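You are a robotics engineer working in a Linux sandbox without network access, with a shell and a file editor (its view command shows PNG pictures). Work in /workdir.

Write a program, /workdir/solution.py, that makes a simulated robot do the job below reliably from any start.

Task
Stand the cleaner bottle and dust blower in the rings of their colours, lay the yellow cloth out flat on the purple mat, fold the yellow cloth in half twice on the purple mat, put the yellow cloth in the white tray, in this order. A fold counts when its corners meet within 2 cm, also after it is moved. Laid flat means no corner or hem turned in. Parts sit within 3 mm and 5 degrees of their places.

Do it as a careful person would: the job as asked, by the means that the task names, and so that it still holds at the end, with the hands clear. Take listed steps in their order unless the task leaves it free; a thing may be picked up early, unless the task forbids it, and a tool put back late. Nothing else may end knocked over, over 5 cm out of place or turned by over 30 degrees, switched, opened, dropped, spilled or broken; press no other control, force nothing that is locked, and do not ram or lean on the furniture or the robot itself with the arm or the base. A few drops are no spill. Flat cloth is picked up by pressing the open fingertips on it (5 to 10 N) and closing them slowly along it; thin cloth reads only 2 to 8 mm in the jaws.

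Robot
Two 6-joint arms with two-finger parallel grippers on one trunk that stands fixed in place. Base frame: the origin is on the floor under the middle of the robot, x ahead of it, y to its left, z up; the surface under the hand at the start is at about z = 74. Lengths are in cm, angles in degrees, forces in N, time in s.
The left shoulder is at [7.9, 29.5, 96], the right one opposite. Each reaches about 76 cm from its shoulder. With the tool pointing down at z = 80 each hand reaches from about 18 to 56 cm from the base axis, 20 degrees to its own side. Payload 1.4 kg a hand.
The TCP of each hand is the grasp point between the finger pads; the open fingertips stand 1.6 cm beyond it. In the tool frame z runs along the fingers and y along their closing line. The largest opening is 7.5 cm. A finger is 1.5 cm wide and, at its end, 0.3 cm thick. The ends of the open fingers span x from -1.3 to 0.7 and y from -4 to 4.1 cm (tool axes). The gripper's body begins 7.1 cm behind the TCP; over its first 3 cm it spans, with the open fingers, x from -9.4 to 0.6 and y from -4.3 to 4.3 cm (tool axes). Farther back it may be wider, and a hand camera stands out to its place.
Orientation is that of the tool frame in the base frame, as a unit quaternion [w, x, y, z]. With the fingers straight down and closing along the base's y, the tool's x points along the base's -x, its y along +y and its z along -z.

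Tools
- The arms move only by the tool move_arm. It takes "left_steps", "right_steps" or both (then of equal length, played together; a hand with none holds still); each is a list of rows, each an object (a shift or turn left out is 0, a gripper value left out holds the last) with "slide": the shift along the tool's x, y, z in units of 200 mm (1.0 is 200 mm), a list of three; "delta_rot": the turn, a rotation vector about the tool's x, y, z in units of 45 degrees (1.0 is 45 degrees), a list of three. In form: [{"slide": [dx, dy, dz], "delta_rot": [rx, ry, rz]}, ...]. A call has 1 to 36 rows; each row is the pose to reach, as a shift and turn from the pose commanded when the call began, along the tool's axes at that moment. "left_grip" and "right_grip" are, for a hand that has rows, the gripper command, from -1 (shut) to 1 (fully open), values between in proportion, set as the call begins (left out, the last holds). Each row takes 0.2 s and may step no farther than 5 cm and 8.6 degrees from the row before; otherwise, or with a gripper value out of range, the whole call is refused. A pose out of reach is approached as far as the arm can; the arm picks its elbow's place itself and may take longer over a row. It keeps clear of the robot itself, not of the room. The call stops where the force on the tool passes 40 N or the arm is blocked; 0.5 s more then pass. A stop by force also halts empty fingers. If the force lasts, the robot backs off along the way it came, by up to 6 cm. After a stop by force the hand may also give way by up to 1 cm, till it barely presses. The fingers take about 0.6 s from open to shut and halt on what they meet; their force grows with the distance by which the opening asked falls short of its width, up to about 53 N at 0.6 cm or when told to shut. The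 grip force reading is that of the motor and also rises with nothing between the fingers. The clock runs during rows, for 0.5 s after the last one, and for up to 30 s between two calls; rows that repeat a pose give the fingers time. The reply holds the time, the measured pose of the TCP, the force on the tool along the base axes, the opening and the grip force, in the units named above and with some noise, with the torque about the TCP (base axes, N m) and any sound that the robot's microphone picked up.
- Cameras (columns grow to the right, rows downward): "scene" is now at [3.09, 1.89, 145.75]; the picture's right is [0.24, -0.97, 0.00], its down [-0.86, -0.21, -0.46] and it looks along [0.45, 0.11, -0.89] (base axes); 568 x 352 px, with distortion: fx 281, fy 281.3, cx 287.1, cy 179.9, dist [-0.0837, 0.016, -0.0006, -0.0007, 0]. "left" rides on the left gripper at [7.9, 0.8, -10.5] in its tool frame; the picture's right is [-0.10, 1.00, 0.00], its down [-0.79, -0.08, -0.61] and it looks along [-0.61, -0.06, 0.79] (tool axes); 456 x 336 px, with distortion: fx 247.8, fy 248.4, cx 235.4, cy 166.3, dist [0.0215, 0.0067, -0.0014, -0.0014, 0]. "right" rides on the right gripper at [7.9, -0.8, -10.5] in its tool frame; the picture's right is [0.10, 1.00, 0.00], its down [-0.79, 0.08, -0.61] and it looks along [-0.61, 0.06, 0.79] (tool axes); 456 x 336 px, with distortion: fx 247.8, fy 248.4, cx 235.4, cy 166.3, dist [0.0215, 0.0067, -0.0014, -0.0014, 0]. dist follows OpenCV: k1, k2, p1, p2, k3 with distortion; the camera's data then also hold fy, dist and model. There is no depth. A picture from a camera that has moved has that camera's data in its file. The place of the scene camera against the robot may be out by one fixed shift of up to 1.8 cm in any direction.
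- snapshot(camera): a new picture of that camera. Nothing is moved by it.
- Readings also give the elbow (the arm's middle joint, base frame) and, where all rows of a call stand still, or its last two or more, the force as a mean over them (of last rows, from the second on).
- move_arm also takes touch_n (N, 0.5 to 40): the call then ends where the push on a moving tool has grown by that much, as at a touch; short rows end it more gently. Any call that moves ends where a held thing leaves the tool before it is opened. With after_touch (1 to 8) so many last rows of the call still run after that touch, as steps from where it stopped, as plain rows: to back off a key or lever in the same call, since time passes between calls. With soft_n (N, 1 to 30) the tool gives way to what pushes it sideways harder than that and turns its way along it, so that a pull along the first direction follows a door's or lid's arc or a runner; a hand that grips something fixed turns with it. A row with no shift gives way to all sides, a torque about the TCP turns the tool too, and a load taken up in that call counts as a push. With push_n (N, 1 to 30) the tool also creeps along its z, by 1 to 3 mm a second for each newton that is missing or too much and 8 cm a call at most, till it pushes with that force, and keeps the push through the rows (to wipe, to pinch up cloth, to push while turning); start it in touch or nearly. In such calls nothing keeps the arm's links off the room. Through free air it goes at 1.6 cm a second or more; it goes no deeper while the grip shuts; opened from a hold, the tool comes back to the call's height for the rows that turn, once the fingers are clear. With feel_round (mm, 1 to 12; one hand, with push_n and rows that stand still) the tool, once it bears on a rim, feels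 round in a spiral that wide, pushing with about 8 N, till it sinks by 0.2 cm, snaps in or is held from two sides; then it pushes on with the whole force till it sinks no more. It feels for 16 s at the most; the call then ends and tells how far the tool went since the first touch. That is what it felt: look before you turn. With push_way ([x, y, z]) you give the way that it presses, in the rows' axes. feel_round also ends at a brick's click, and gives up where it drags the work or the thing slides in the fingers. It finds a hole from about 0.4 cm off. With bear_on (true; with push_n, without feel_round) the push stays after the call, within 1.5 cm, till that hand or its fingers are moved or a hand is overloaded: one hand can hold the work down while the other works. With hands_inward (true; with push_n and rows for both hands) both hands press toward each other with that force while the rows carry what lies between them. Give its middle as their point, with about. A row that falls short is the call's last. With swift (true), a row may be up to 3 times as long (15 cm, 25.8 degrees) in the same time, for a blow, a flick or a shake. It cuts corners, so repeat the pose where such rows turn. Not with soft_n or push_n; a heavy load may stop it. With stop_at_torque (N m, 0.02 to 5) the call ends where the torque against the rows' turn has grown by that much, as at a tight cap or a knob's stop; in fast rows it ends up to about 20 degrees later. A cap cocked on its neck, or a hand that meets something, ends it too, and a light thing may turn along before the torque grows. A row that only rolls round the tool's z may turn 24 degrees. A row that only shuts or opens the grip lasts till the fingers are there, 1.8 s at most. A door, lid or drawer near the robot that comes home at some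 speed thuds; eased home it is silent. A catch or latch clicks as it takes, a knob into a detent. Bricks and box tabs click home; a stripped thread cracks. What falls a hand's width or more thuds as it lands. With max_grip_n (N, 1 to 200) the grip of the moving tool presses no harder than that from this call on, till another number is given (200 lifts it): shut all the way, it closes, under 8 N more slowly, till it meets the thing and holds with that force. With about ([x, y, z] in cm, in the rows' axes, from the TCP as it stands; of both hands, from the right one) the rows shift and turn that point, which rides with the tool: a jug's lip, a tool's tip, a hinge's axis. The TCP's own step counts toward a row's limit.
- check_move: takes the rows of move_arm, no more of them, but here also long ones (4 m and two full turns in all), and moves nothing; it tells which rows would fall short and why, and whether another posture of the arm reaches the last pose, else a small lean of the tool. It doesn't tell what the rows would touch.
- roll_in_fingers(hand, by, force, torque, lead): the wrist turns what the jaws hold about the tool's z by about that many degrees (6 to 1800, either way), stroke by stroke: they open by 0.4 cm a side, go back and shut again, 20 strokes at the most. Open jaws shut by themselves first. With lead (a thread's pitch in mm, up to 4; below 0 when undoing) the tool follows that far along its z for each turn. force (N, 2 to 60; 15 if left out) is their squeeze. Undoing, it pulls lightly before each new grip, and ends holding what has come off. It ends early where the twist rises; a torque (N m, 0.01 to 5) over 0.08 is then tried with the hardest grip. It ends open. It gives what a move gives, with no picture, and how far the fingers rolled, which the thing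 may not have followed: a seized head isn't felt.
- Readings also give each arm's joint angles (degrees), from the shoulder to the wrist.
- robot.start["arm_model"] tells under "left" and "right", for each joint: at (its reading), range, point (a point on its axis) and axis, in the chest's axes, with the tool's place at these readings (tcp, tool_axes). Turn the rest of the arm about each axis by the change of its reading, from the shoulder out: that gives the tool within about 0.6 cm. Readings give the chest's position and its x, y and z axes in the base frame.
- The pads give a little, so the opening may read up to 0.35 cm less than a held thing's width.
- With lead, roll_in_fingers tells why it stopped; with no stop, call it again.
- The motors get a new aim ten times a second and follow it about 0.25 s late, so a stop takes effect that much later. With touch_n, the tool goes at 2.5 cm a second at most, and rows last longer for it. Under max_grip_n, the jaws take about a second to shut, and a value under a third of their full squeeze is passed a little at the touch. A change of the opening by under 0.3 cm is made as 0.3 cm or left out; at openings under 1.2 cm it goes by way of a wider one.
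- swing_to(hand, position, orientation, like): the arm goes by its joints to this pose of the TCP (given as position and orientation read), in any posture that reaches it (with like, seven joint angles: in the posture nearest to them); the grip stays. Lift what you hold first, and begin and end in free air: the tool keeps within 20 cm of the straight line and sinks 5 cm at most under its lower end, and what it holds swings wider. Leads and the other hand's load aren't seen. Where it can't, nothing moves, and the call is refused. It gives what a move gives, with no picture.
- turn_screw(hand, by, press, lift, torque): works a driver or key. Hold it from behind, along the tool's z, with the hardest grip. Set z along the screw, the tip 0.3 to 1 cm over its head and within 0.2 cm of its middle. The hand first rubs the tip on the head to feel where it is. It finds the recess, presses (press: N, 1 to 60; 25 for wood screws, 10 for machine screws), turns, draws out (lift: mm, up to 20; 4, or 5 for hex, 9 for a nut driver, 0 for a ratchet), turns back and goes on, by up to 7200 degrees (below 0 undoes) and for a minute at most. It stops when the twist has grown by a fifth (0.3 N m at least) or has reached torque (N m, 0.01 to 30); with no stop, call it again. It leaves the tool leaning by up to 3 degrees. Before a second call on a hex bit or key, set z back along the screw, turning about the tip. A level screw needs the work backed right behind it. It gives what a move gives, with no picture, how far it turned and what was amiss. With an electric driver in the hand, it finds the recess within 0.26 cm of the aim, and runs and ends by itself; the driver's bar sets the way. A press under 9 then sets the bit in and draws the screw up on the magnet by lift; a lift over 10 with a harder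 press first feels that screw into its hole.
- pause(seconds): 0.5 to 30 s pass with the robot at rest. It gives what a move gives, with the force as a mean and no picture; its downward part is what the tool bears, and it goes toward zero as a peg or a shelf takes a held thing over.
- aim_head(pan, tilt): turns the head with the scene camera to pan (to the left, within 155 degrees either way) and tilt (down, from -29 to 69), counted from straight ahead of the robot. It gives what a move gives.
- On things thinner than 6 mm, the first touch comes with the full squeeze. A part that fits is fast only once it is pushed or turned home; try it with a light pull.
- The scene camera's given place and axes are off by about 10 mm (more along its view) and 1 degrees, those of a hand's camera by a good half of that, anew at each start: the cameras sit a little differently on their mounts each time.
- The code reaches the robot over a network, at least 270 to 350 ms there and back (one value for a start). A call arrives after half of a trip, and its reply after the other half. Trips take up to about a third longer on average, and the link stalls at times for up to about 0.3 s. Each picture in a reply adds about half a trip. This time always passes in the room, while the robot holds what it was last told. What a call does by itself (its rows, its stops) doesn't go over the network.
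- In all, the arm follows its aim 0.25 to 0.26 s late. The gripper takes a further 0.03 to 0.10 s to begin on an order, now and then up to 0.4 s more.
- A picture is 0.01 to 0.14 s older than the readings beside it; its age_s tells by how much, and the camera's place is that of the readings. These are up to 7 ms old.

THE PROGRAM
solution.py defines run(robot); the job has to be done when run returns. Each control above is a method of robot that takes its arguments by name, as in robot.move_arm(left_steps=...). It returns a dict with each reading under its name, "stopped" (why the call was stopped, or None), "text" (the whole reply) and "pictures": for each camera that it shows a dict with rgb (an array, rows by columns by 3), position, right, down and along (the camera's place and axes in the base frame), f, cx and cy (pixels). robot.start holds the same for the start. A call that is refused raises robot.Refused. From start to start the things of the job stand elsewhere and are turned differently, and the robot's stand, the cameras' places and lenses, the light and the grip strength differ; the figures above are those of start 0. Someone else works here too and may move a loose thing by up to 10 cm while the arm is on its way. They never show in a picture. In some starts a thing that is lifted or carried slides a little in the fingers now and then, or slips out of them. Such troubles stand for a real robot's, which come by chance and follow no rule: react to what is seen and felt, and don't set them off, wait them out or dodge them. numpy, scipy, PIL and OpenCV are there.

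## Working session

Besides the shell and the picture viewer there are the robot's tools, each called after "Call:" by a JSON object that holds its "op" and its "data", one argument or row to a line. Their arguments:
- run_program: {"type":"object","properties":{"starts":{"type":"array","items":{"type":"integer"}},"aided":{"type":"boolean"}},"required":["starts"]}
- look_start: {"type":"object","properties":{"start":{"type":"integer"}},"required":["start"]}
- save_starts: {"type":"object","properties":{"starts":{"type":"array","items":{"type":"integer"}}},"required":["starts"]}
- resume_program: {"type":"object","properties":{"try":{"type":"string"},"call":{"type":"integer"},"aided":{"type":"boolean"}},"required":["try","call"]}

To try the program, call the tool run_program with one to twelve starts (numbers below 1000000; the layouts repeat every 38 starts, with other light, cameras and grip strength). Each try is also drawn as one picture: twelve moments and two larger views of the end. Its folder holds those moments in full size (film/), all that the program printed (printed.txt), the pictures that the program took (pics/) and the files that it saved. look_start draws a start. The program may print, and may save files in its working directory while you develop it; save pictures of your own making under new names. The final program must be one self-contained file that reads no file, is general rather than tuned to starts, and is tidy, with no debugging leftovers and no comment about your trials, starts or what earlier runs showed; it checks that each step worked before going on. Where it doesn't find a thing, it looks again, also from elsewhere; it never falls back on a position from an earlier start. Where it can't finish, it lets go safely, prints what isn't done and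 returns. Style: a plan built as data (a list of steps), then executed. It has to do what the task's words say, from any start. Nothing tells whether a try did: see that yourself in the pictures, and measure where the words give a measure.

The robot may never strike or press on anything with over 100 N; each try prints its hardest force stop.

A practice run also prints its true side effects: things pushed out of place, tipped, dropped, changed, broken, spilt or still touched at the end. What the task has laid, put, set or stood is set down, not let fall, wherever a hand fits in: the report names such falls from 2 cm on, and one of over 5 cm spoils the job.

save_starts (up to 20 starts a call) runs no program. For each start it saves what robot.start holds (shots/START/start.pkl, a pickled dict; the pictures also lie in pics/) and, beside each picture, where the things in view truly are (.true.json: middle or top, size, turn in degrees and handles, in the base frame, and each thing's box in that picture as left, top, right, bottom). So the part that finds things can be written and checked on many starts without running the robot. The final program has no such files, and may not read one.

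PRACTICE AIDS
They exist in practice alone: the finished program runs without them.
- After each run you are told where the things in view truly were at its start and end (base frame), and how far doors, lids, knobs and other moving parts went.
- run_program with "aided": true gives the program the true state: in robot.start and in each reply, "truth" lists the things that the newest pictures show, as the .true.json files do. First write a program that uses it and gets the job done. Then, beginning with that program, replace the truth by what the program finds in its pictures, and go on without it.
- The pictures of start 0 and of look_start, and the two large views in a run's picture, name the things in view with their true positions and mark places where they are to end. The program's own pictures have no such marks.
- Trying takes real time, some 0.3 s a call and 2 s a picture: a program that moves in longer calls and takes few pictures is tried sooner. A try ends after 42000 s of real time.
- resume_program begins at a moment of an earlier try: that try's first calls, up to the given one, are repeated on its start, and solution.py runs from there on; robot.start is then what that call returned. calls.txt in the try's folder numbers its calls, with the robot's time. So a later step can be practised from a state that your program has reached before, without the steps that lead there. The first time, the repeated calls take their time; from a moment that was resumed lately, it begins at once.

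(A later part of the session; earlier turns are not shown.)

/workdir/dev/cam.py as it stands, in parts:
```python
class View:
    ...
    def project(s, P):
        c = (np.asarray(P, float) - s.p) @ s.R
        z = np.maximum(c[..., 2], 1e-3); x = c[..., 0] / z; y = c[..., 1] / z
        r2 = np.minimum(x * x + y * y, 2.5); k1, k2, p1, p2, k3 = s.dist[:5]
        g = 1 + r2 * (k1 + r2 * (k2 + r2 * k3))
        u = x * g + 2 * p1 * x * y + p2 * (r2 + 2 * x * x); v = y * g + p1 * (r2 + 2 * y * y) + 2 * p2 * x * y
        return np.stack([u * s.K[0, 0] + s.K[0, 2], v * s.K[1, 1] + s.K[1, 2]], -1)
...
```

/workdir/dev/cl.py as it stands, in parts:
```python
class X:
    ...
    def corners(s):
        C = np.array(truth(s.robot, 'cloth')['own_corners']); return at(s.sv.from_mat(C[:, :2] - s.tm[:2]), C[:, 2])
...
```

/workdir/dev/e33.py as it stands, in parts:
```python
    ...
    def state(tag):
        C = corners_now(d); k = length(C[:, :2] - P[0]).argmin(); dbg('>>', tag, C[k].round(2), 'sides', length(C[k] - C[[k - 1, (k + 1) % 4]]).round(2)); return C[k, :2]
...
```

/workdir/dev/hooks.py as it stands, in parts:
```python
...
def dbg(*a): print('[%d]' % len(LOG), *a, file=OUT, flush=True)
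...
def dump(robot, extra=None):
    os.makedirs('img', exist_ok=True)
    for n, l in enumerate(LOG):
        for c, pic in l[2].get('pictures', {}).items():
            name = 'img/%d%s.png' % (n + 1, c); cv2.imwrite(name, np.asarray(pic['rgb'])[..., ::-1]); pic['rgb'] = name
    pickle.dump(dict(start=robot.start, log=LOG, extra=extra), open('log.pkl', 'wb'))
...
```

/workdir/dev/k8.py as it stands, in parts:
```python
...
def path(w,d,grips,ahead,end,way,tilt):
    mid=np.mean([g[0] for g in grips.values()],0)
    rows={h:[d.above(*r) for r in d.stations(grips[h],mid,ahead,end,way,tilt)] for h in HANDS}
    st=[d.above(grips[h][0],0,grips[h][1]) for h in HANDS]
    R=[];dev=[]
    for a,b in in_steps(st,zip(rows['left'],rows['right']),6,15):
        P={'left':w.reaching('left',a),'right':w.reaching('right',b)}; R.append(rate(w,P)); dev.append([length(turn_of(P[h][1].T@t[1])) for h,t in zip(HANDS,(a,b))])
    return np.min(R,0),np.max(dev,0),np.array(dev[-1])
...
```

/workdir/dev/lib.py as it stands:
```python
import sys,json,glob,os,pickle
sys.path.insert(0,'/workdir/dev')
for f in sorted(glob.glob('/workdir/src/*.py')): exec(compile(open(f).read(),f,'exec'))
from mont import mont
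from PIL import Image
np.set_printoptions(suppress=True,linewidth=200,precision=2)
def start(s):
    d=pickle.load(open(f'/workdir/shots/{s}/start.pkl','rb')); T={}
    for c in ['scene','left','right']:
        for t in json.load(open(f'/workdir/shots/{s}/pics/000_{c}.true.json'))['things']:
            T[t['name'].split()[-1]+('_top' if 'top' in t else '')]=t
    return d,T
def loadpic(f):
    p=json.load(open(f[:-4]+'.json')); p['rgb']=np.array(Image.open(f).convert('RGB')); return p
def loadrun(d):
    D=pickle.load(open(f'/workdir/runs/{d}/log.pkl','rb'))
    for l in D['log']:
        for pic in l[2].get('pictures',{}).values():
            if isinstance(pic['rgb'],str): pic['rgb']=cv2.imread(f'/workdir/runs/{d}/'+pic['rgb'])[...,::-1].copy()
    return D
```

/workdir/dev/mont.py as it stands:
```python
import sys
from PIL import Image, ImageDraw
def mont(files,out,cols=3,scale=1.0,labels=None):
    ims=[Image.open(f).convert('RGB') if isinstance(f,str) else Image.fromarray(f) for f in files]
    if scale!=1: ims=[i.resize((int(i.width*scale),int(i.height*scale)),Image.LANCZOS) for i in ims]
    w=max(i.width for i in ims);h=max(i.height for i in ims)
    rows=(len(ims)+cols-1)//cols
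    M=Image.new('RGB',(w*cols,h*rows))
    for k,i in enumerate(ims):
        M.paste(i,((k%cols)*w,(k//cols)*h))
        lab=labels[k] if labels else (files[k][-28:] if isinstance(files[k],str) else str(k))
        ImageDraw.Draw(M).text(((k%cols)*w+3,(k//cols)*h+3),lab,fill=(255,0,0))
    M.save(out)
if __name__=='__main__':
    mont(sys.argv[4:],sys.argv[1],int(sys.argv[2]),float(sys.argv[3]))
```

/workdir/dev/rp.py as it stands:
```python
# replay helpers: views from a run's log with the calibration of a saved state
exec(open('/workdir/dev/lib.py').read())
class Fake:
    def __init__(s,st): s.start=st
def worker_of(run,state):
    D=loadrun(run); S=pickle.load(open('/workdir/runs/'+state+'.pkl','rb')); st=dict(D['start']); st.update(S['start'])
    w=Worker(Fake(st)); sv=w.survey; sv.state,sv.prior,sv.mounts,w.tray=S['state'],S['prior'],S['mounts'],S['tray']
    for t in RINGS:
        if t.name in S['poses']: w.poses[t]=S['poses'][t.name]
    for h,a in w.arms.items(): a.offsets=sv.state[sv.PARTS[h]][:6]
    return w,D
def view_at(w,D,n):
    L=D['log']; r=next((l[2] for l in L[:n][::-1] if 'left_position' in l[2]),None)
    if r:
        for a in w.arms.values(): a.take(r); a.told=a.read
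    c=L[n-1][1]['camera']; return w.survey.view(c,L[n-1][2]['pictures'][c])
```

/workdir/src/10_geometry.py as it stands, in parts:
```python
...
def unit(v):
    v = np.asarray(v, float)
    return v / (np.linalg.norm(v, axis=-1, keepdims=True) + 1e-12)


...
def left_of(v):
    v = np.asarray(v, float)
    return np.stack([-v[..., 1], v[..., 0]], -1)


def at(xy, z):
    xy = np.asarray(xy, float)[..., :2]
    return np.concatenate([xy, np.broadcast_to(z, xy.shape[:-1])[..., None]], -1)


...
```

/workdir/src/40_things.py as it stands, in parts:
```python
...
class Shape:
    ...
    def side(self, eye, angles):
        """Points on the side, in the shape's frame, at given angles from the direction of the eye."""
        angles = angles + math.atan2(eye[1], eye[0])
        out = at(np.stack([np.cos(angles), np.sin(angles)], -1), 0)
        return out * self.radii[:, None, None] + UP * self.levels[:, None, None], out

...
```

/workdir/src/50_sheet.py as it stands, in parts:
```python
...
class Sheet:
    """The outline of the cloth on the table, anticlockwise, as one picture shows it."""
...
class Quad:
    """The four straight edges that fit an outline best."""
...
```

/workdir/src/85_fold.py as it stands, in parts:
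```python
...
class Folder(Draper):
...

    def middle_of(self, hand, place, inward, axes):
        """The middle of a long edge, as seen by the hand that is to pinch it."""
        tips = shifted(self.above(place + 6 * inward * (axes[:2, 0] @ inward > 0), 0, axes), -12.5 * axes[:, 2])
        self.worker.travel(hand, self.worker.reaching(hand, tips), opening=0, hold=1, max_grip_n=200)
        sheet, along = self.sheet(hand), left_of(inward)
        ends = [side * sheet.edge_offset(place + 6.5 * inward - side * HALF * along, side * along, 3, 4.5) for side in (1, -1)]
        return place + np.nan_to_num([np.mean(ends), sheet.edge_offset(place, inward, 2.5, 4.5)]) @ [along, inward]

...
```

View /workdir/view/a.png

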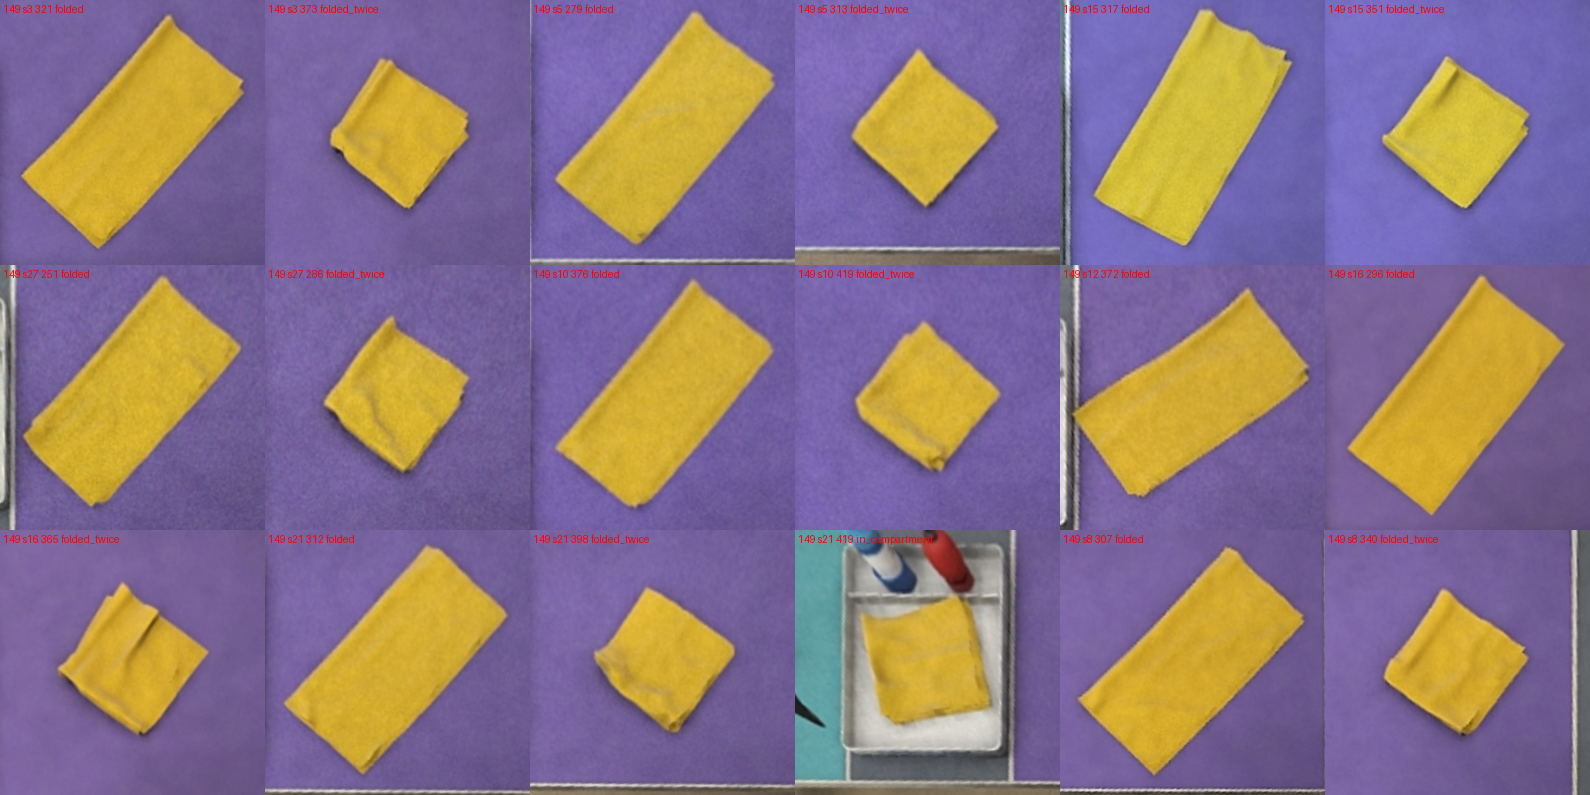

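```bash
cd /workdir && for d in runs/149_start{3,5,8,10,15,16,21,27}; do echo "## $d $(grep 'apart' $d/dbg.txt | awk '{printf "%s/%s g%s,%s | ", $4, $6, $(NF-7), $NF}')"; grep "lying folded twice" $d/dbg.txt | head -1 | cut -d' ' -f8- | cut -c1-150; done; python dev/tv.py x.85 c6 w20 149_start3:364,366,368,395 149_start5:304,306,308,335 149_start15:342,344,346,372 149_start16:356,358,360,387 149_start8:331,333,335,362 149_start21:389,391,393,420
```

```text
## runs/149_start3 32.77/32.40 g0.20,0.20 | 32.77/32.37 ggap,0.20 | 15.50/15.50 ggap,0.24 | 17.10/15.98 g0.20,0.24 | 17.10/15.87 ggap,0.20 | 
ang [100. 112. 103. 131.] tipsides [16.2 16.9 18.1 16.7] sides [16.9 17.6 19.2 19.3] ragged 1.4 blunt [0.3 0.8 0.5 2.1] mid [44.9  3.6] yaw 144
## runs/149_start5 33.35/32.30 g0.21,0.21 | 33.35/32.36 ggap,0.21 | 16.39/16.39 ggap,0.23 | 17.99/17.26 g0.18,0.21 | 17.99/16.68 ggap,0.21 | 
ang [ 87. 117. 100. 114.] tipsides [17.6 16.8 17.6 18. ] sides [17.7 17.7 18.7 18.5] ragged 0.6 blunt [0.1 0.8 0.4 1. ] mid [44.4  3.7] yaw 139
## runs/149_start8 31.80/30.74 g0.20,0.21 | 31.80/30.84 ggap,0.23 | 13.99/13.99 ggap,0.30 | 15.59/14.69 g0.18,0.29 | 15.59/15.77 ggap,0.24 | 
ang [ 90. 114. 117. 118.] tipsides [17.3 16.7 16.  17.8] sides [17.9 17.8 17.8 18. ] ragged 0.8 blunt [0.1 0.8 0.9 1.1] mid [44.5 -0.7] yaw 145
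## runs/149_start10 33.31/32.83 g0.22,0.22 | 33.31/32.87 ggap,0.22 | 16.51/16.51 ggap,0.27 | 18.11/17.12 g0.19,0.27 | 18.11/16.33 ggap,0.24 | 
ang [104. 126. 113. 108.] tipsides [17.1 17.7 16.  16.8] sides [19.  18.2 17.3 18.2] ragged 1.1 blunt [1.  1.5 0.9 0.5] mid [43.8  3.8] yaw 141
## runs/149_start15 33.19/32.75 g0.21,0.21 | 33.19/32.92 ggap,0.22 | 15.88/15.88 ggap,0.25 | 17.48/16.15 g0.27,0.25 | 17.48/16.02 ggap,0.24 | 
ang [ 92.  93. 110. 129.] tipsides [17.5 17.7 18.6 16.3] sides [17.8 17.8 19.8 18.3] ragged 1.5 blunt [0.1 0.2 0.9 1.9] mid [44.8  3.8] yaw 143
## runs/149_start16 33.09/32.46 g0.20,0.20 | 33.09/32.40 ggap,0.23 | 14.36/14.36 ggap,0.23 | 15.96/15.32 g0.17,0.23 | 15.96/15.25 ggap,0.23 | 
ang [ 92.  92. 119.  98.] tipsides [17.8 17.4 17.1 18. ] sides [18.1 17.7 18.3 19.1] ragged 0.9 blunt [0.9 0.3 1.2 0.3] mid [45.1  3.9] yaw 143
## runs/149_start21 32.26/31.98 g0.22,0.22 | 32.26/32.10 ggap,0.22 | 15.74/15.74 ggap,0.33 | 17.34/16.25 g0.26,0.33 | 17.34/16.02 ggap,0.33 | 
ang [105. 104. 102. 111.] tipsides [14.3 18.1 17.  17.5] sides [16.3 17.6 18.2 18.2] ragged 0.9 blunt [0.6 0.9 0.6 0.8] mid [44.5  4.2] yaw 142
## runs/149_start27 32.80/31.74 g0.23,0.21 | 32.80/31.96 ggap,0.21 | 16.20/16.20 ggap,0.23 | 17.80/16.18 g0.23,0.23 | 17.80/16.32 ggap,0.23 | 
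ang [ 86. 106. 111. 116.] tipsides [17.7 17.4 18.7 15.9] sides [17.7 18.5 19.9 18. ] ragged 1.0 blunt [0.3 0.9 1.1 1.4] mid [45.3 -0.8] yaw 143
```

View /workdir/view/a.png

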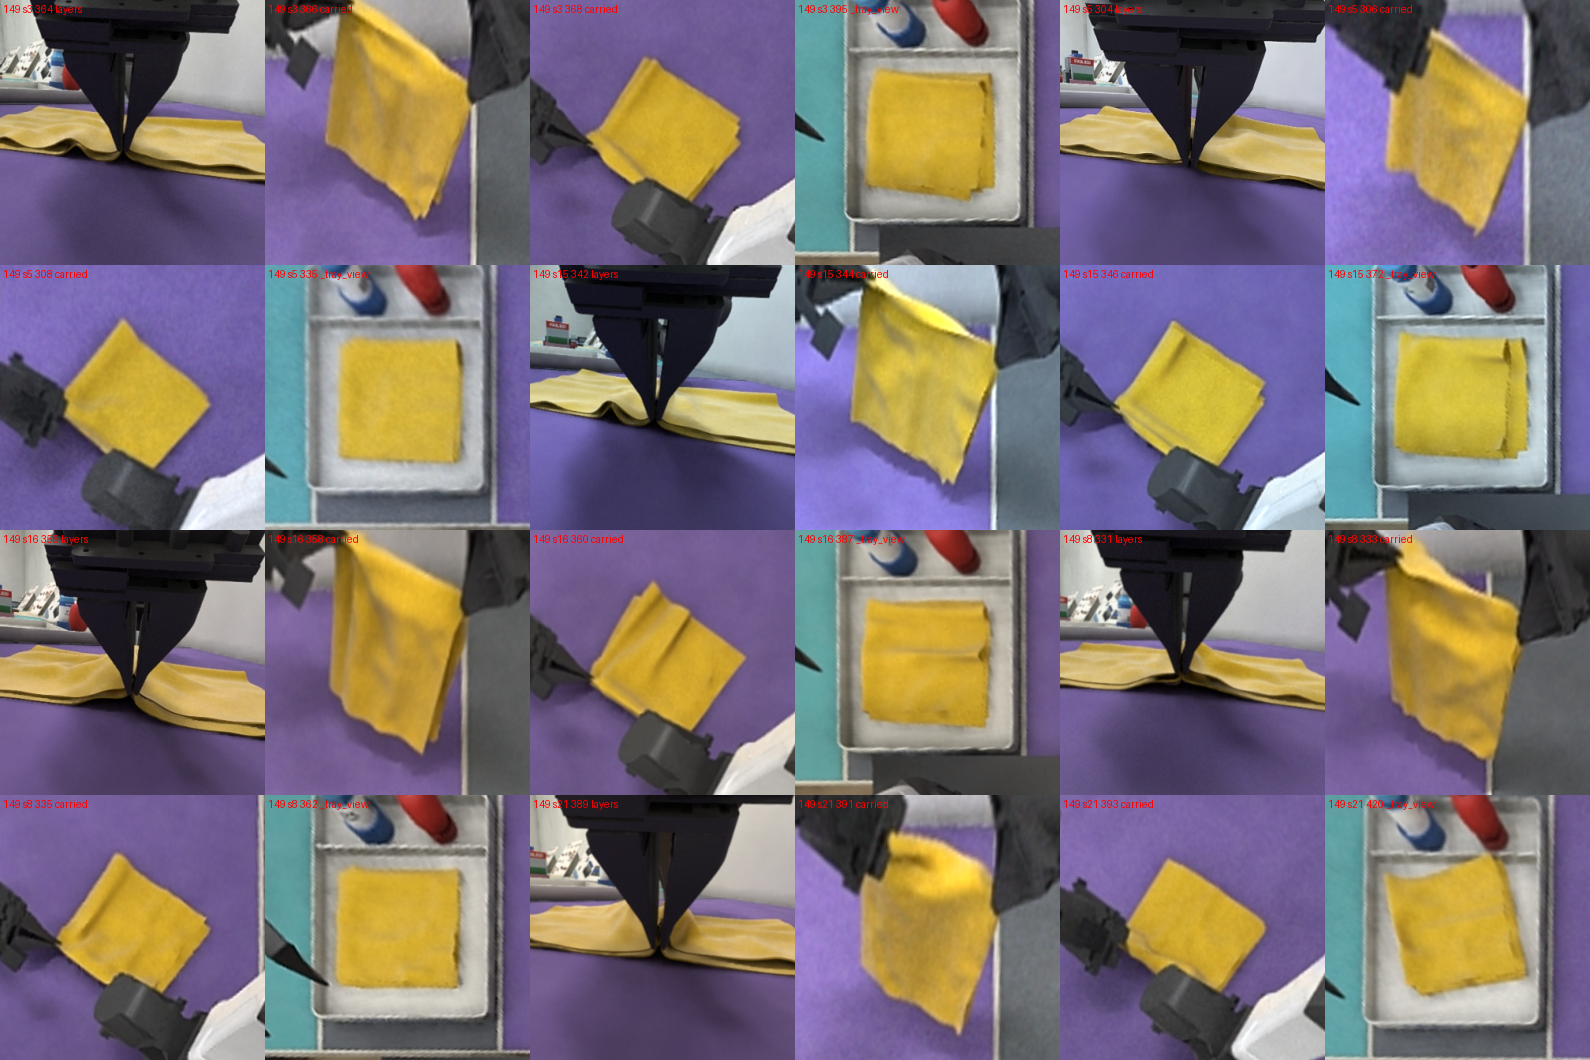

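```bash
cd /workdir && cat > dev/zm.py <<'EOF'
# zoom on the fingertips: zm.py tag run...
exec(open('/workdir/dev/rp.py').read())
tag=sys.argv[1]; ims=[];labs=[]
for run in sys.argv[2:]:
    p=f'/workdir/runs/{run}/state.txt'
    w,D=worker_of(run,open(p).read() if os.path.exists(p) else run+'/stood'); txt=open(f'/workdir/runs/{run}/dbg.txt').read().splitlines()
    for t,n in D['extra']:
        if t!=tag: continue
        v=view_at(w,D,n); P,A=v.hand_pose
        px=v.project(P+np.array([(.7,2.35,1.6),(.7,-2.35,1.6)])@A.T); c=px.mean(0); u=unit(px[1]-px[0]); k=.5
        M=np.c_[u*k,left_of(u)*k,c-u*k*195-left_of(u)*k*65]
        im=cv2.warpAffine(v.rgb,M,(390,120),flags=cv2.WARP_INVERSE_MAP|cv2.INTER_CUBIC)
        im=np.clip(im*(215/max(np.percentile(im[...,0],95),60)),0,255).astype(np.uint8); im[65,::6]=255
        ims.append(im); labs.append(run.split('start')[1]+' '+next((' '.join(l.split()) for l in txt if l.startswith('[%d]'%n) and 'notch' in l),''))
mont(ims,'/workdir/view/a.png',4,1,labs)
EOF
python dev/zm.py press_hems 149_start{3,5,8,10,12,15,16,21,27}
```

```text
(no output)
```

View /workdir/view/a.png

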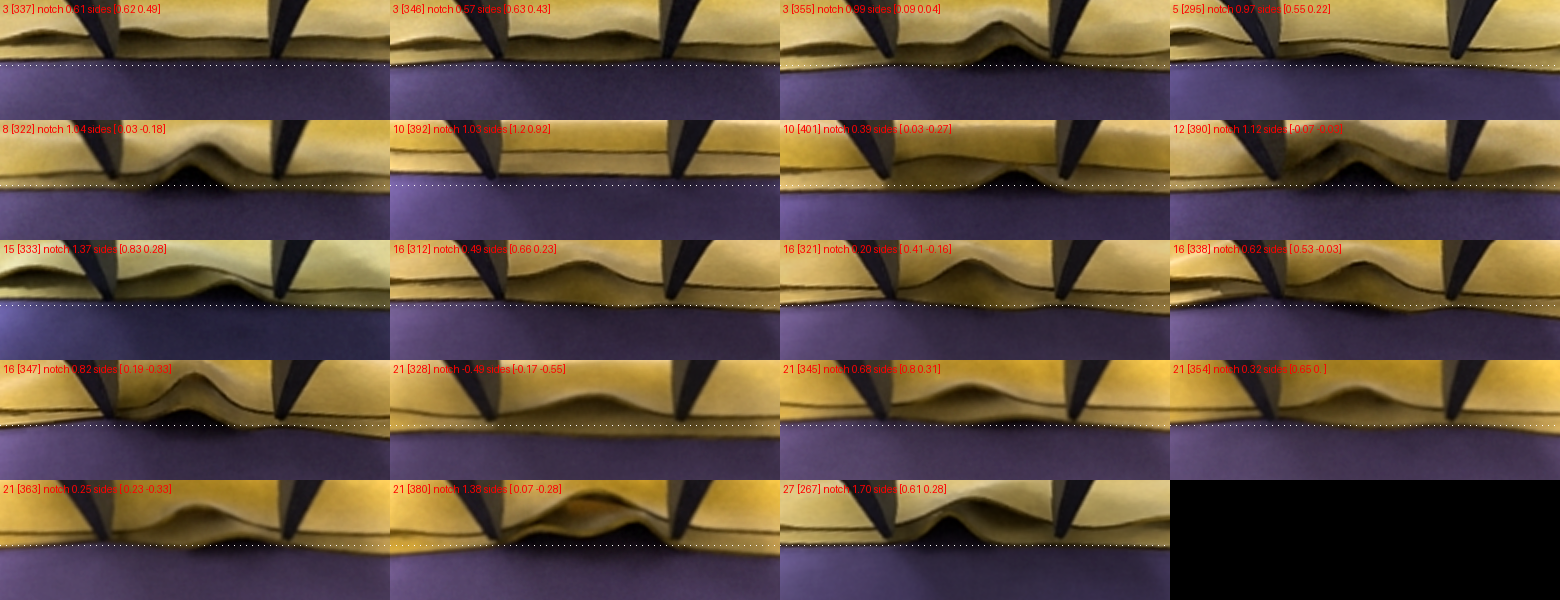

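```bash
cd /workdir && cat > dev/zc.py <<'EOF'
# rectified ends of the strip from scene and hand pictures
exec(open('/workdir/dev/rp.py').read())
ims=[];labs=[]
for run in sys.argv[1:]:
    w,D=worker_of(run,run+'/stood'); txt=open(f'/workdir/runs/{run}/dbg.txt').read().splitlines(); E=D['extra']
    i=[k for k,(t,n) in enumerate(E) if t=='folded'][-1]
    q=Quad(Sheet(view_at(w,D,E[i][1]),w.survey),50)
    line=next(l for l in txt if l.startswith('[%d] >> strip'%E[i][1]))
    print(run,line[:70],q.sides.round(1),q.blunt.round(1))
    for j in (i,i+1,i+2):
        v=view_at(w,D,E[j][1]); parts=[]
        for sg in (1,-1):
            a=np.arange(19,-2.5,-.09); b=np.arange(4.5,-4.5,-.045)
            P=q.corners[[0,3]].mean(0)+a[:,None,None]*q.ahead+(sg*16.5+b)[None,:,None]*q.left
            parts.append(cv2.remap(v.rgb,v.project(at(P,w.table+.2)).astype(np.float32),None,cv2.INTER_CUBIC))
        im=np.hstack(parts); ims.append(np.clip(im*(215/max(np.percentile(im[...,0],95),60)),0,255).astype(np.uint8)); labs.append(run.split('start')[1]+' '+v.name+(' '+line.split('strip')[1].split('lens')[0] if j==i else ''))
mont(ims,'/workdir/view/a.png',3,1,labs)
EOF
python dev/zc.py 149_start{3,5,8,15,27}
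```

```text
149_start3 [321] >> strip L [ 0.23 -1.42] R [ 1.3  -1.11] lens T 35.2 B 35.5 z [0 [17.7 35.9 17.9 36.7] [1.3 0.2 0.2 0.8]
149_start5 [279] >> strip L [ 0.79 -1.56] R [ 0.99 -0.86] lens T 34.6 B 35.3 z [1 [17.8 36.  17.7 36.7] [1.2 0.2 0.3 0.9]
149_start8 [307] >> strip L [ 0.84 -0.58] R [ 0.56 -0.15] lens T 35.4 B 35.9 z [0 [17.8 35.9 17.6 36.3] [0.8 0.1 0.3 0.4]
149_start15 [317] >> strip L [ 0.14 -0.84] R [ 1.72 -0.96] lens T 35.2 B 35.1 z [0 [17.6 36.1 17.8 36.3] [1.1 0.1 0.5 0.6]
149_start27 [251] >> strip L [0.79 1.37] R [0.87 1.58] lens T 34.8 B 35.0 z [0.4 1 [18.1 35.6 17.5 36.5] [0.7 0.1 0.8 1.3]
```

View /workdir/view/a.png

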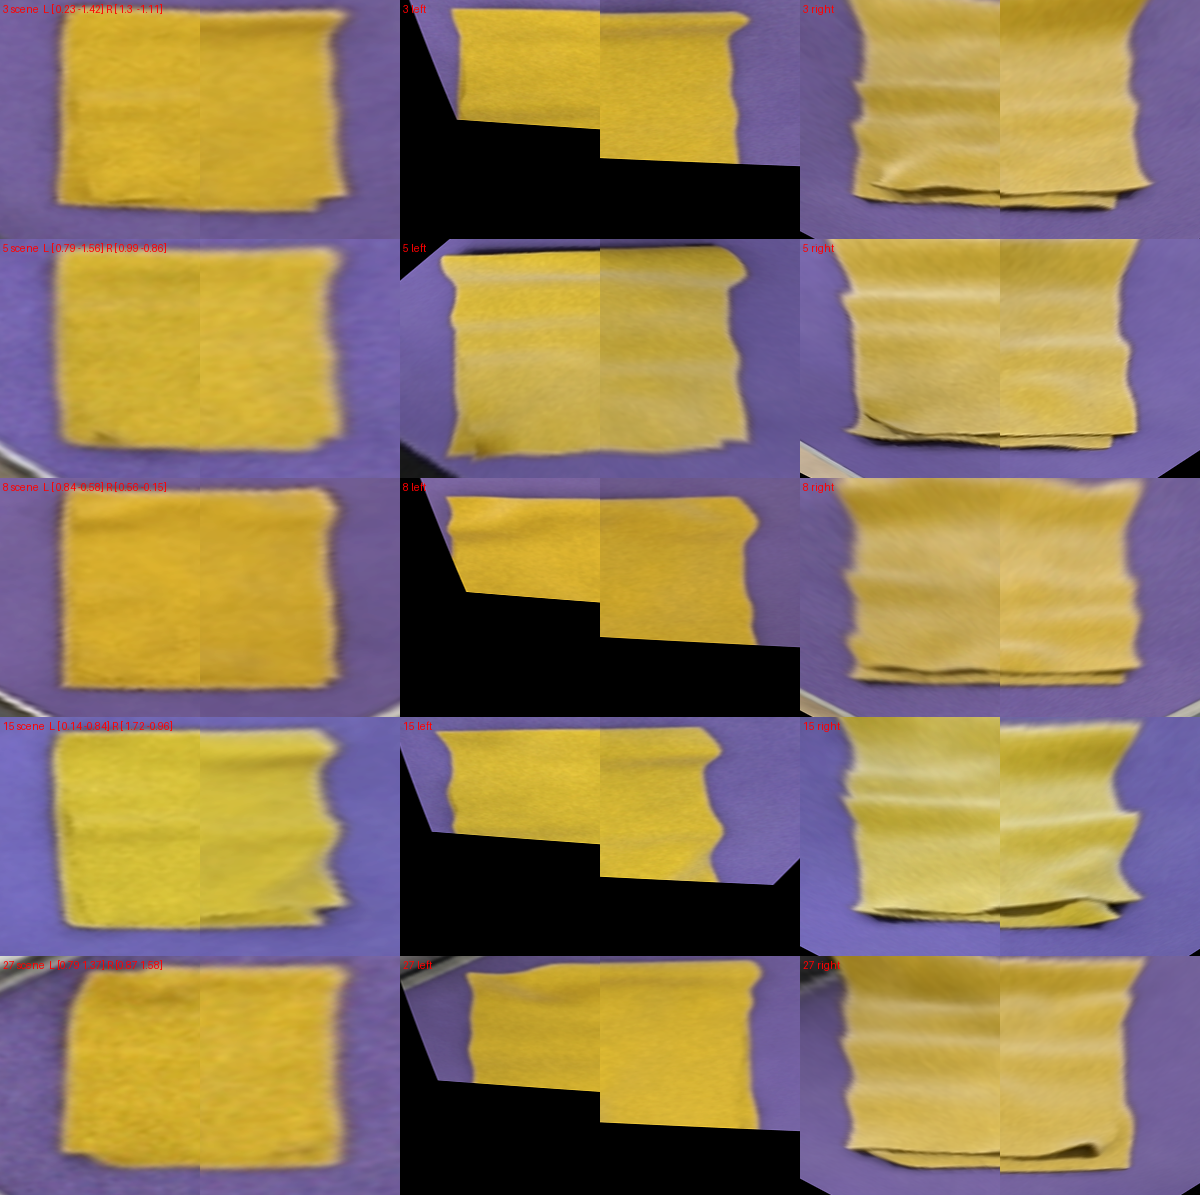

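```bash
cd /workdir && cat > dev/f1.py <<'EOF'
exec(open('/workdir/dev/rp.py').read())
import re,glob
rows=[]
for run in sorted(os.path.basename(p) for b in sys.argv[1:] for p in glob.glob(f'/workdir/runs/{b}_start*')):
    txt=open(f'/workdir/runs/{run}/dbg.txt').read().splitlines()
    if not any('>> strip' in l for l in txt): continue
    w,D=worker_of(run,run+'/stood'); E=D['extra']
    for i,(t,n) in enumerate(E):
        line=next((l for l in txt if l.startswith('[%d] >> strip'%n)),None)
        if t!='folded' or not line or i+1>=len(E): continue
        x=[float(a) for a in re.findall(r'-?\d+\.\d*',line)]
        sh=Sheet(view_at(w,D,n),w.survey); q=Quad(sh,50); hand=None
        j=next((j for j in (i+1,i+2) if j<len(E) and D['log'][E[j][1]-1][1]['camera']=='right'),None)
        if j: v=view_at(w,D,E[j][1]); hs=Sheet(v,w.survey); hand=(E[j][0],hs.points,hs.sure)
        rows.append(dict(run=run,n=n,x=x,points=sh.points,corners=q.corners,ahead=q.ahead,left=q.left,sides=q.sides,blunt=q.blunt,hand=hand))
pickle.dump(rows,open('/workdir/dev/strips.pkl','wb')); print(len(rows))
EOF
ls runs | sed 's/_.*//' | sort -n | uniq -c | tail -32 | awk '$1>5{printf "%s ",$2}'; python dev/f1.py 141 144 149
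cat > dev/f2.py <<'EOF'
exec(open('/workdir/dev/lib.py').read())
rows=pickle.load(open('/workdir/dev/strips.pkl','rb'))
def notch(P,r,sure=None,lv=.35):
    m=r['corners'][[0,3]].mean(0); a=(P-m)@r['ahead']; out=[]
    for sg in (1,-1):
        b=sg*(P-m)@r['left']; near=(b>11)&(b<15.5)&(a<3)
        if near.sum()<4: return [np.nan]*4
        dep=a-np.median(a[near]); t0=b[(dep<lv)].max(); side=(b>15)&(dep>1.8)&(dep<7)
        t1=np.percentile(b[side],40) if side.sum() else np.nan
        if sure is not None and (not side.sum() or sure[side].mean()<.9): t0=t1=np.nan
        out+=[t0,t1]
    return out
for r in rows:
    x=r['x']; s=notch(r['points'],r); h=notch(r['hand'][1],r,r['hand'][2]) if r['hand'] else [np.nan]*4
    if r['hand'] and r['hand'][0]=='middle_of' or min(x[0],x[2])<0 and max(x[0],x[2])>.4:
      print(r['run'].replace('_start',' '),r['n'],'bare %.1f %.1f d %.1f %.1f | scene %.1f %.1f -> %.1f len %.1f ex %.1f| hand %.1f %.1f -> %.1f'%(x[0],x[2],x[1],x[3],s[1]-s[0],s[3]-s[2],s[1]-s[0]-s[3]+s[2],s[1]+s[3],r['sides'][3]-r['sides'][1],h[1]-h[0],h[3]-h[2],h[1]-h[0]-h[3]+h[2]))
EOF
python dev/f2.py
```

```text
120 141 144 149 133
141 1 346 bare 0.3 0.4 d -1.0 -0.9 | scene 0.3 1.3 -> -1.0 len 36.3 ex 0.3| hand 0.6 1.3 -> -0.7
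141 1 347 bare 0.3 0.4 d -1.0 -0.9 | scene 0.3 1.4 -> -1.0 len 36.3 ex 0.3| hand 0.6 1.3 -> -0.7
141 12 383 bare -3.4 0.5 d -0.8 -1.1 | scene 2.1 0.8 -> 1.3 len 36.3 ex 0.1| hand nan nan -> nan
141 12 399 bare -3.0 2.6 d -1.3 -1.6 | scene 2.7 1.5 -> 1.1 len 36.8 ex 0.7| hand nan nan -> nan
141 12 418 bare -2.5 1.7 d -1.1 -1.4 | scene 2.2 1.5 -> 0.7 len 36.7 ex 0.8| hand nan nan -> nan
141 12 422 bare -2.5 1.7 d -1.1 -1.4 | scene 2.1 1.4 -> 0.7 len 36.7 ex 0.8| hand 0.8 1.1 -> -0.3
141 12 423 bare -2.5 1.7 d -1.1 -1.4 | scene 2.2 1.4 -> 0.8 len 36.7 ex 0.7| hand 0.8 1.1 -> -0.3
141 21 307 bare -0.7 1.5 d 0.3 -0.3 | scene 1.5 1.1 -> 0.4 len 36.2 ex -0.4| hand nan nan -> nan
141 21 326 bare -0.7 0.6 d 0.5 -0.2 | scene 1.6 1.1 -> 0.5 len 36.2 ex -0.2| hand nan nan -> nan
141 21 330 bare -0.7 0.6 d 0.5 -0.2 | scene 1.5 1.1 -> 0.3 len 36.2 ex -0.1| hand 1.6 1.2 -> 0.4
141 21 331 bare -0.7 0.6 d 0.5 -0.2 | scene 1.4 1.1 -> 0.3 len 36.2 ex -0.2| hand 1.6 1.2 -> 0.4
141 25 403 bare -1.4 1.0 d -0.4 1.3 | scene 0.7 0.8 -> -0.1 len 35.6 ex -0.4| hand nan nan -> nan
141 25 418 bare -0.3 0.9 d -0.4 1.2 | scene 0.6 0.8 -> -0.2 len 35.6 ex -0.5| hand nan nan -> nan
141 25 435 bare -0.2 1.0 d -0.3 1.3 | scene 0.5 0.7 -> -0.2 len 35.6 ex -0.3| hand nan nan -> nan
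141 25 451 bare -0.3 1.7 d -0.8 0.5 | scene 0.7 0.8 -> -0.1 len 35.7 ex -0.4| hand nan nan -> nan
141 25 469 bare -0.0 1.8 d -0.6 0.4 | scene 0.4 1.1 -> -0.7 len 35.9 ex 0.0| hand nan nan -> nan
141 25 473 bare -0.0 1.8 d -0.6 0.4 | scene 0.4 0.8 -> -0.5 len 35.9 ex 0.1| hand 0.3 0.9 -> -0.6
141 25 474 bare -0.0 1.8 d -0.6 0.4 | scene 0.4 1.1 -> -0.7 len 35.9 ex 0.0| hand 0.3 0.9 -> -0.6
141 3 322 bare -0.3 0.9 d -1.2 -0.6 | scene 1.1 0.9 -> 0.2 len 36.2 ex 0.3| hand nan nan -> nan
141 3 326 bare -0.3 0.9 d -1.2 -0.6 | scene 1.1 1.0 -> 0.1 len 36.2 ex 0.3| hand 2.3 0.7 -> 1.6
141 3 327 bare -0.3 0.9 d -1.2 -0.6 | scene 1.1 1.0 -> 0.1 len 36.2 ex 0.3| hand 2.3 0.7 -> 1.6
141 31 357 bare -2.0 1.2 d 0.6 0.0 | scene 1.5 0.6 -> 0.8 len 35.9 ex -0.7| hand nan nan -> nan
141 31 373 bare -1.6 1.2 d 0.7 0.0 | scene 1.5 0.6 -> 1.0 len 36.0 ex -0.7| hand nan nan -> nan
141 31 377 bare -1.6 1.2 d 0.7 0.0 | scene 1.7 0.7 -> 1.0 len 36.0 ex -0.7| hand 2.1 0.4 -> 1.7
141 31 378 bare -1.6 1.2 d 0.7 0.0 | scene 1.7 0.7 -> 1.0 len 36.0 ex -0.7| hand 2.1 0.4 -> 1.7
141 34 247 bare -1.5 0.8 d 1.2 0.3 | scene 0.3 0.5 -> -0.2 len 35.5 ex -1.0| hand nan nan -> nan
141 34 267 bare -1.4 0.5 d 1.5 0.2 | scene 0.4 0.6 -> -0.1 len 35.6 ex -0.5| hand nan nan -> nan
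141 34 271 bare -1.4 0.5 d 1.5 0.2 | scene 0.5 0.5 -> -0.1 len 35.6 ex -0.6| hand 0.5 0.5 -> 0.1
141 34 272 bare -1.4 0.5 d 1.5 0.2 | scene 0.4 0.6 -> -0.1 len 35.6 ex -0.5| hand 0.5 0.5 -> 0.1
141 8 484 bare -0.3 1.9 d -0.9 0.9 | scene 0.1 0.6 -> -0.5 len 35.8 ex 0.1| hand nan 0.7 -> nan
141 8 500 bare -0.2 1.9 d -0.8 0.8 | scene 0.2 0.5 -> -0.4 len 35.8 ex 0.3| hand nan 0.8 -> nan
141 8 520 bare 0.2 1.9 d -0.7 1.0 | scene 0.1 0.5 -> -0.4 len 35.8 ex 0.3| hand 0.3 0.3 -> -0.1
141 8 521 bare 0.2 1.9 d -0.7 1.0 | scene 0.1 0.5 -> -0.4 len 35.8 ex 0.3| hand 0.3 0.3 -> -0.1
144 0 247 bare -0.2 1.4 d -0.3 0.4 | scene 0.4 0.6 -> -0.2 len 36.0 ex -0.3| hand 1.5 nan -> nan
144 0 267 bare -0.2 1.4 d -0.3 0.4 | scene 0.5 0.4 -> 0.1 len 36.0 ex -0.0| hand nan nan -> nan
144 0 271 bare -0.2 1.4 d -0.3 0.4 | scene 0.4 0.5 -> -0.1 len 36.0 ex -0.1| hand 0.6 0.4 -> 0.3
144 11 292 bare 0.4 0.5 d -0.5 0.2 | scene 0.2 0.9 -> -0.7 len 36.0 ex -0.2| hand 0.3 0.5 -> -0.3
144 13 303 bare 0.5 1.1 d -0.9 -0.4 | scene 0.2 0.8 -> -0.6 len 36.1 ex 0.4| hand 0.3 0.7 -> -0.4
144 17 222 bare -0.2 0.4 d -0.1 0.8 | scene 0.2 0.8 -> -0.6 len 35.8 ex -0.2| hand nan nan -> nan
144 17 247 bare 0.1 0.4 d 0.1 0.8 | scene 0.3 0.6 -> -0.3 len 35.9 ex 0.0| hand 0.7 0.4 -> 0.3
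144 19 267 bare -0.4 0.4 d -0.3 -0.2 | scene 0.4 0.6 -> -0.2 len 35.7 ex -0.1| hand 1.4 nan -> nan
144 19 306 bare 0.4 0.7 d -0.5 -0.2 | scene 0.4 0.6 -> -0.2 len 35.7 ex -0.4| hand 0.3 0.7 -> -0.4
144 30 275 bare 0.2 0.6 d -0.6 -0.2 | scene 0.2 1.1 -> -0.9 len 36.2 ex 0.2| hand 0.2 1.0 -> -0.8
144 35 253 bare 3.0 -1.0 d 1.1 1.5 | scene 1.0 1.4 -> -0.5 len 36.5 ex 1.6| hand 1.3 nan -> nan
144 35 303 bare 0.5 -0.2 d 0.2 1.1 | scene 0.3 0.3 -> 0.1 len 35.7 ex 0.1| hand 0.7 nan -> nan
144 35 307 bare 0.5 -0.2 d 0.2 1.1 | scene 0.3 0.3 -> 0.1 len 35.7 ex 0.1| hand 0.5 0.1 -> 0.4
144 7 355 bare -1.4 0.8 d -1.0 -0.3 | scene 0.9 1.0 -> -0.0 len 36.3 ex 0.4| hand 1.4 nan -> nan
144 7 371 bare -0.3 2.2 d -1.1 -0.5 | scene 0.2 1.0 -> -0.8 len 36.4 ex -0.2| hand 0.8 nan -> nan
144 9 246 bare -0.8 0.6 d -1.1 -0.6 | scene 1.3 1.0 -> 0.3 len 36.4 ex 0.3| hand nan nan -> nan
144 9 262 bare -0.3 2.6 d -1.8 -1.3 | scene 1.0 1.7 -> -0.7 len 36.8 ex -0.1| hand nan nan -> nan
144 9 281 bare -0.2 2.0 d -1.6 -1.1 | scene 0.8 1.5 -> -0.8 len 36.9 ex 0.5| hand nan nan -> nan
144 9 301 bare -0.2 1.6 d -1.5 -1.0 | scene 0.9 1.6 -> -0.7 len 36.9 ex 0.7| hand nan nan -> nan
144 9 305 bare -0.2 1.6 d -1.5 -1.0 | scene 0.9 1.6 -> -0.6 len 36.9 ex 0.8| hand 1.0 2.0 -> -1.0
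149 10 353 bare -1.5 1.7 d 0.9 -0.6 | scene 2.0 0.9 -> 1.1 len 35.8 ex 0.2| hand nan nan -> nan
149 10 372 bare -0.9 0.8 d 1.2 -0.5 | scene 2.5 0.9 -> 1.5 len 35.8 ex 0.3| hand nan nan -> nan
149 10 376 bare -0.9 0.8 d 1.2 -0.5 | scene 2.5 0.9 -> 1.6 len 35.8 ex 0.4| hand 3.0 0.6 -> 2.4
149 12 310 bare -3.1 1.4 d -0.1 -1.1 | scene 1.4 1.7 -> -0.3 len 36.5 ex 0.5| hand nan nan -> nan
149 12 331 bare -2.1 0.9 d 0.2 -1.0 | scene 1.3 1.7 -> -0.4 len 36.5 ex 1.0| hand nan nan -> nan
149 12 348 bare -1.9 1.6 d 0.2 -0.8 | scene 1.4 1.5 -> -0.1 len 36.5 ex 0.8| hand nan nan -> nan
149 12 368 bare -1.3 1.2 d 0.4 -0.8 | scene 1.5 1.6 -> -0.2 len 36.4 ex 0.9| hand nan nan -> nan
149 12 372 bare -1.3 1.2 d 0.4 -0.8 | scene 1.5 1.6 -> -0.2 len 36.4 ex 0.8| hand 1.7 1.3 -> 0.4
149 15 293 bare -0.2 1.7 d -1.0 -0.9 | scene 0.7 1.3 -> -0.6 len 36.4 ex 0.4| hand nan nan -> nan
149 15 317 bare 0.1 1.7 d -0.8 -1.0 | scene 0.7 1.2 -> -0.6 len 36.1 ex 0.3| hand 1.4 1.5 -> -0.1
149 16 296 bare 0.6 1.0 d -0.6 0.0 | scene 0.1 0.5 -> -0.4 len 36.1 ex 0.1| hand 0.2 0.4 -> -0.1
149 21 272 bare -0.7 0.5 d -0.5 0.0 | scene 0.7 0.6 -> 0.1 len 35.9 ex -0.3| hand nan nan -> nan
149 21 312 bare 0.7 0.7 d -0.5 -0.2 | scene 0.1 0.8 -> -0.7 len 36.0 ex -0.6| hand 0.8 0.5 -> 0.3
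149 27 233 bare 1.0 -0.8 d 2.1 2.0 | scene 2.5 2.3 -> 0.1 len 36.9 ex 2.0| hand nan nan -> nan
149 27 251 bare 0.8 0.9 d 1.4 1.6 | scene 1.8 0.8 -> 1.0 len 36.3 ex 0.9| hand 2.3 0.4 -> 1.8
149 3 279 bare -0.9 2.9 d -1.7 -1.2 | scene 1.6 1.5 -> 0.1 len 36.7 ex 1.0| hand nan nan -> nan
149 3 321 bare 0.2 1.3 d -1.4 -1.1 | scene 0.7 1.3 -> -0.6 len 36.4 ex 0.8| hand 1.4 1.1 -> 0.3
149 5 279 bare 0.8 1.0 d -1.6 -0.9 | scene 1.0 1.2 -> -0.2 len 36.3 ex 0.7| hand 1.2 1.0 -> 0.2
149 8 307 bare 0.8 0.6 d -0.6 -0.1 | scene 0.4 0.6 -> -0.3 len 36.2 ex 0.4| hand 0.5 0.8 -> -0.3
```

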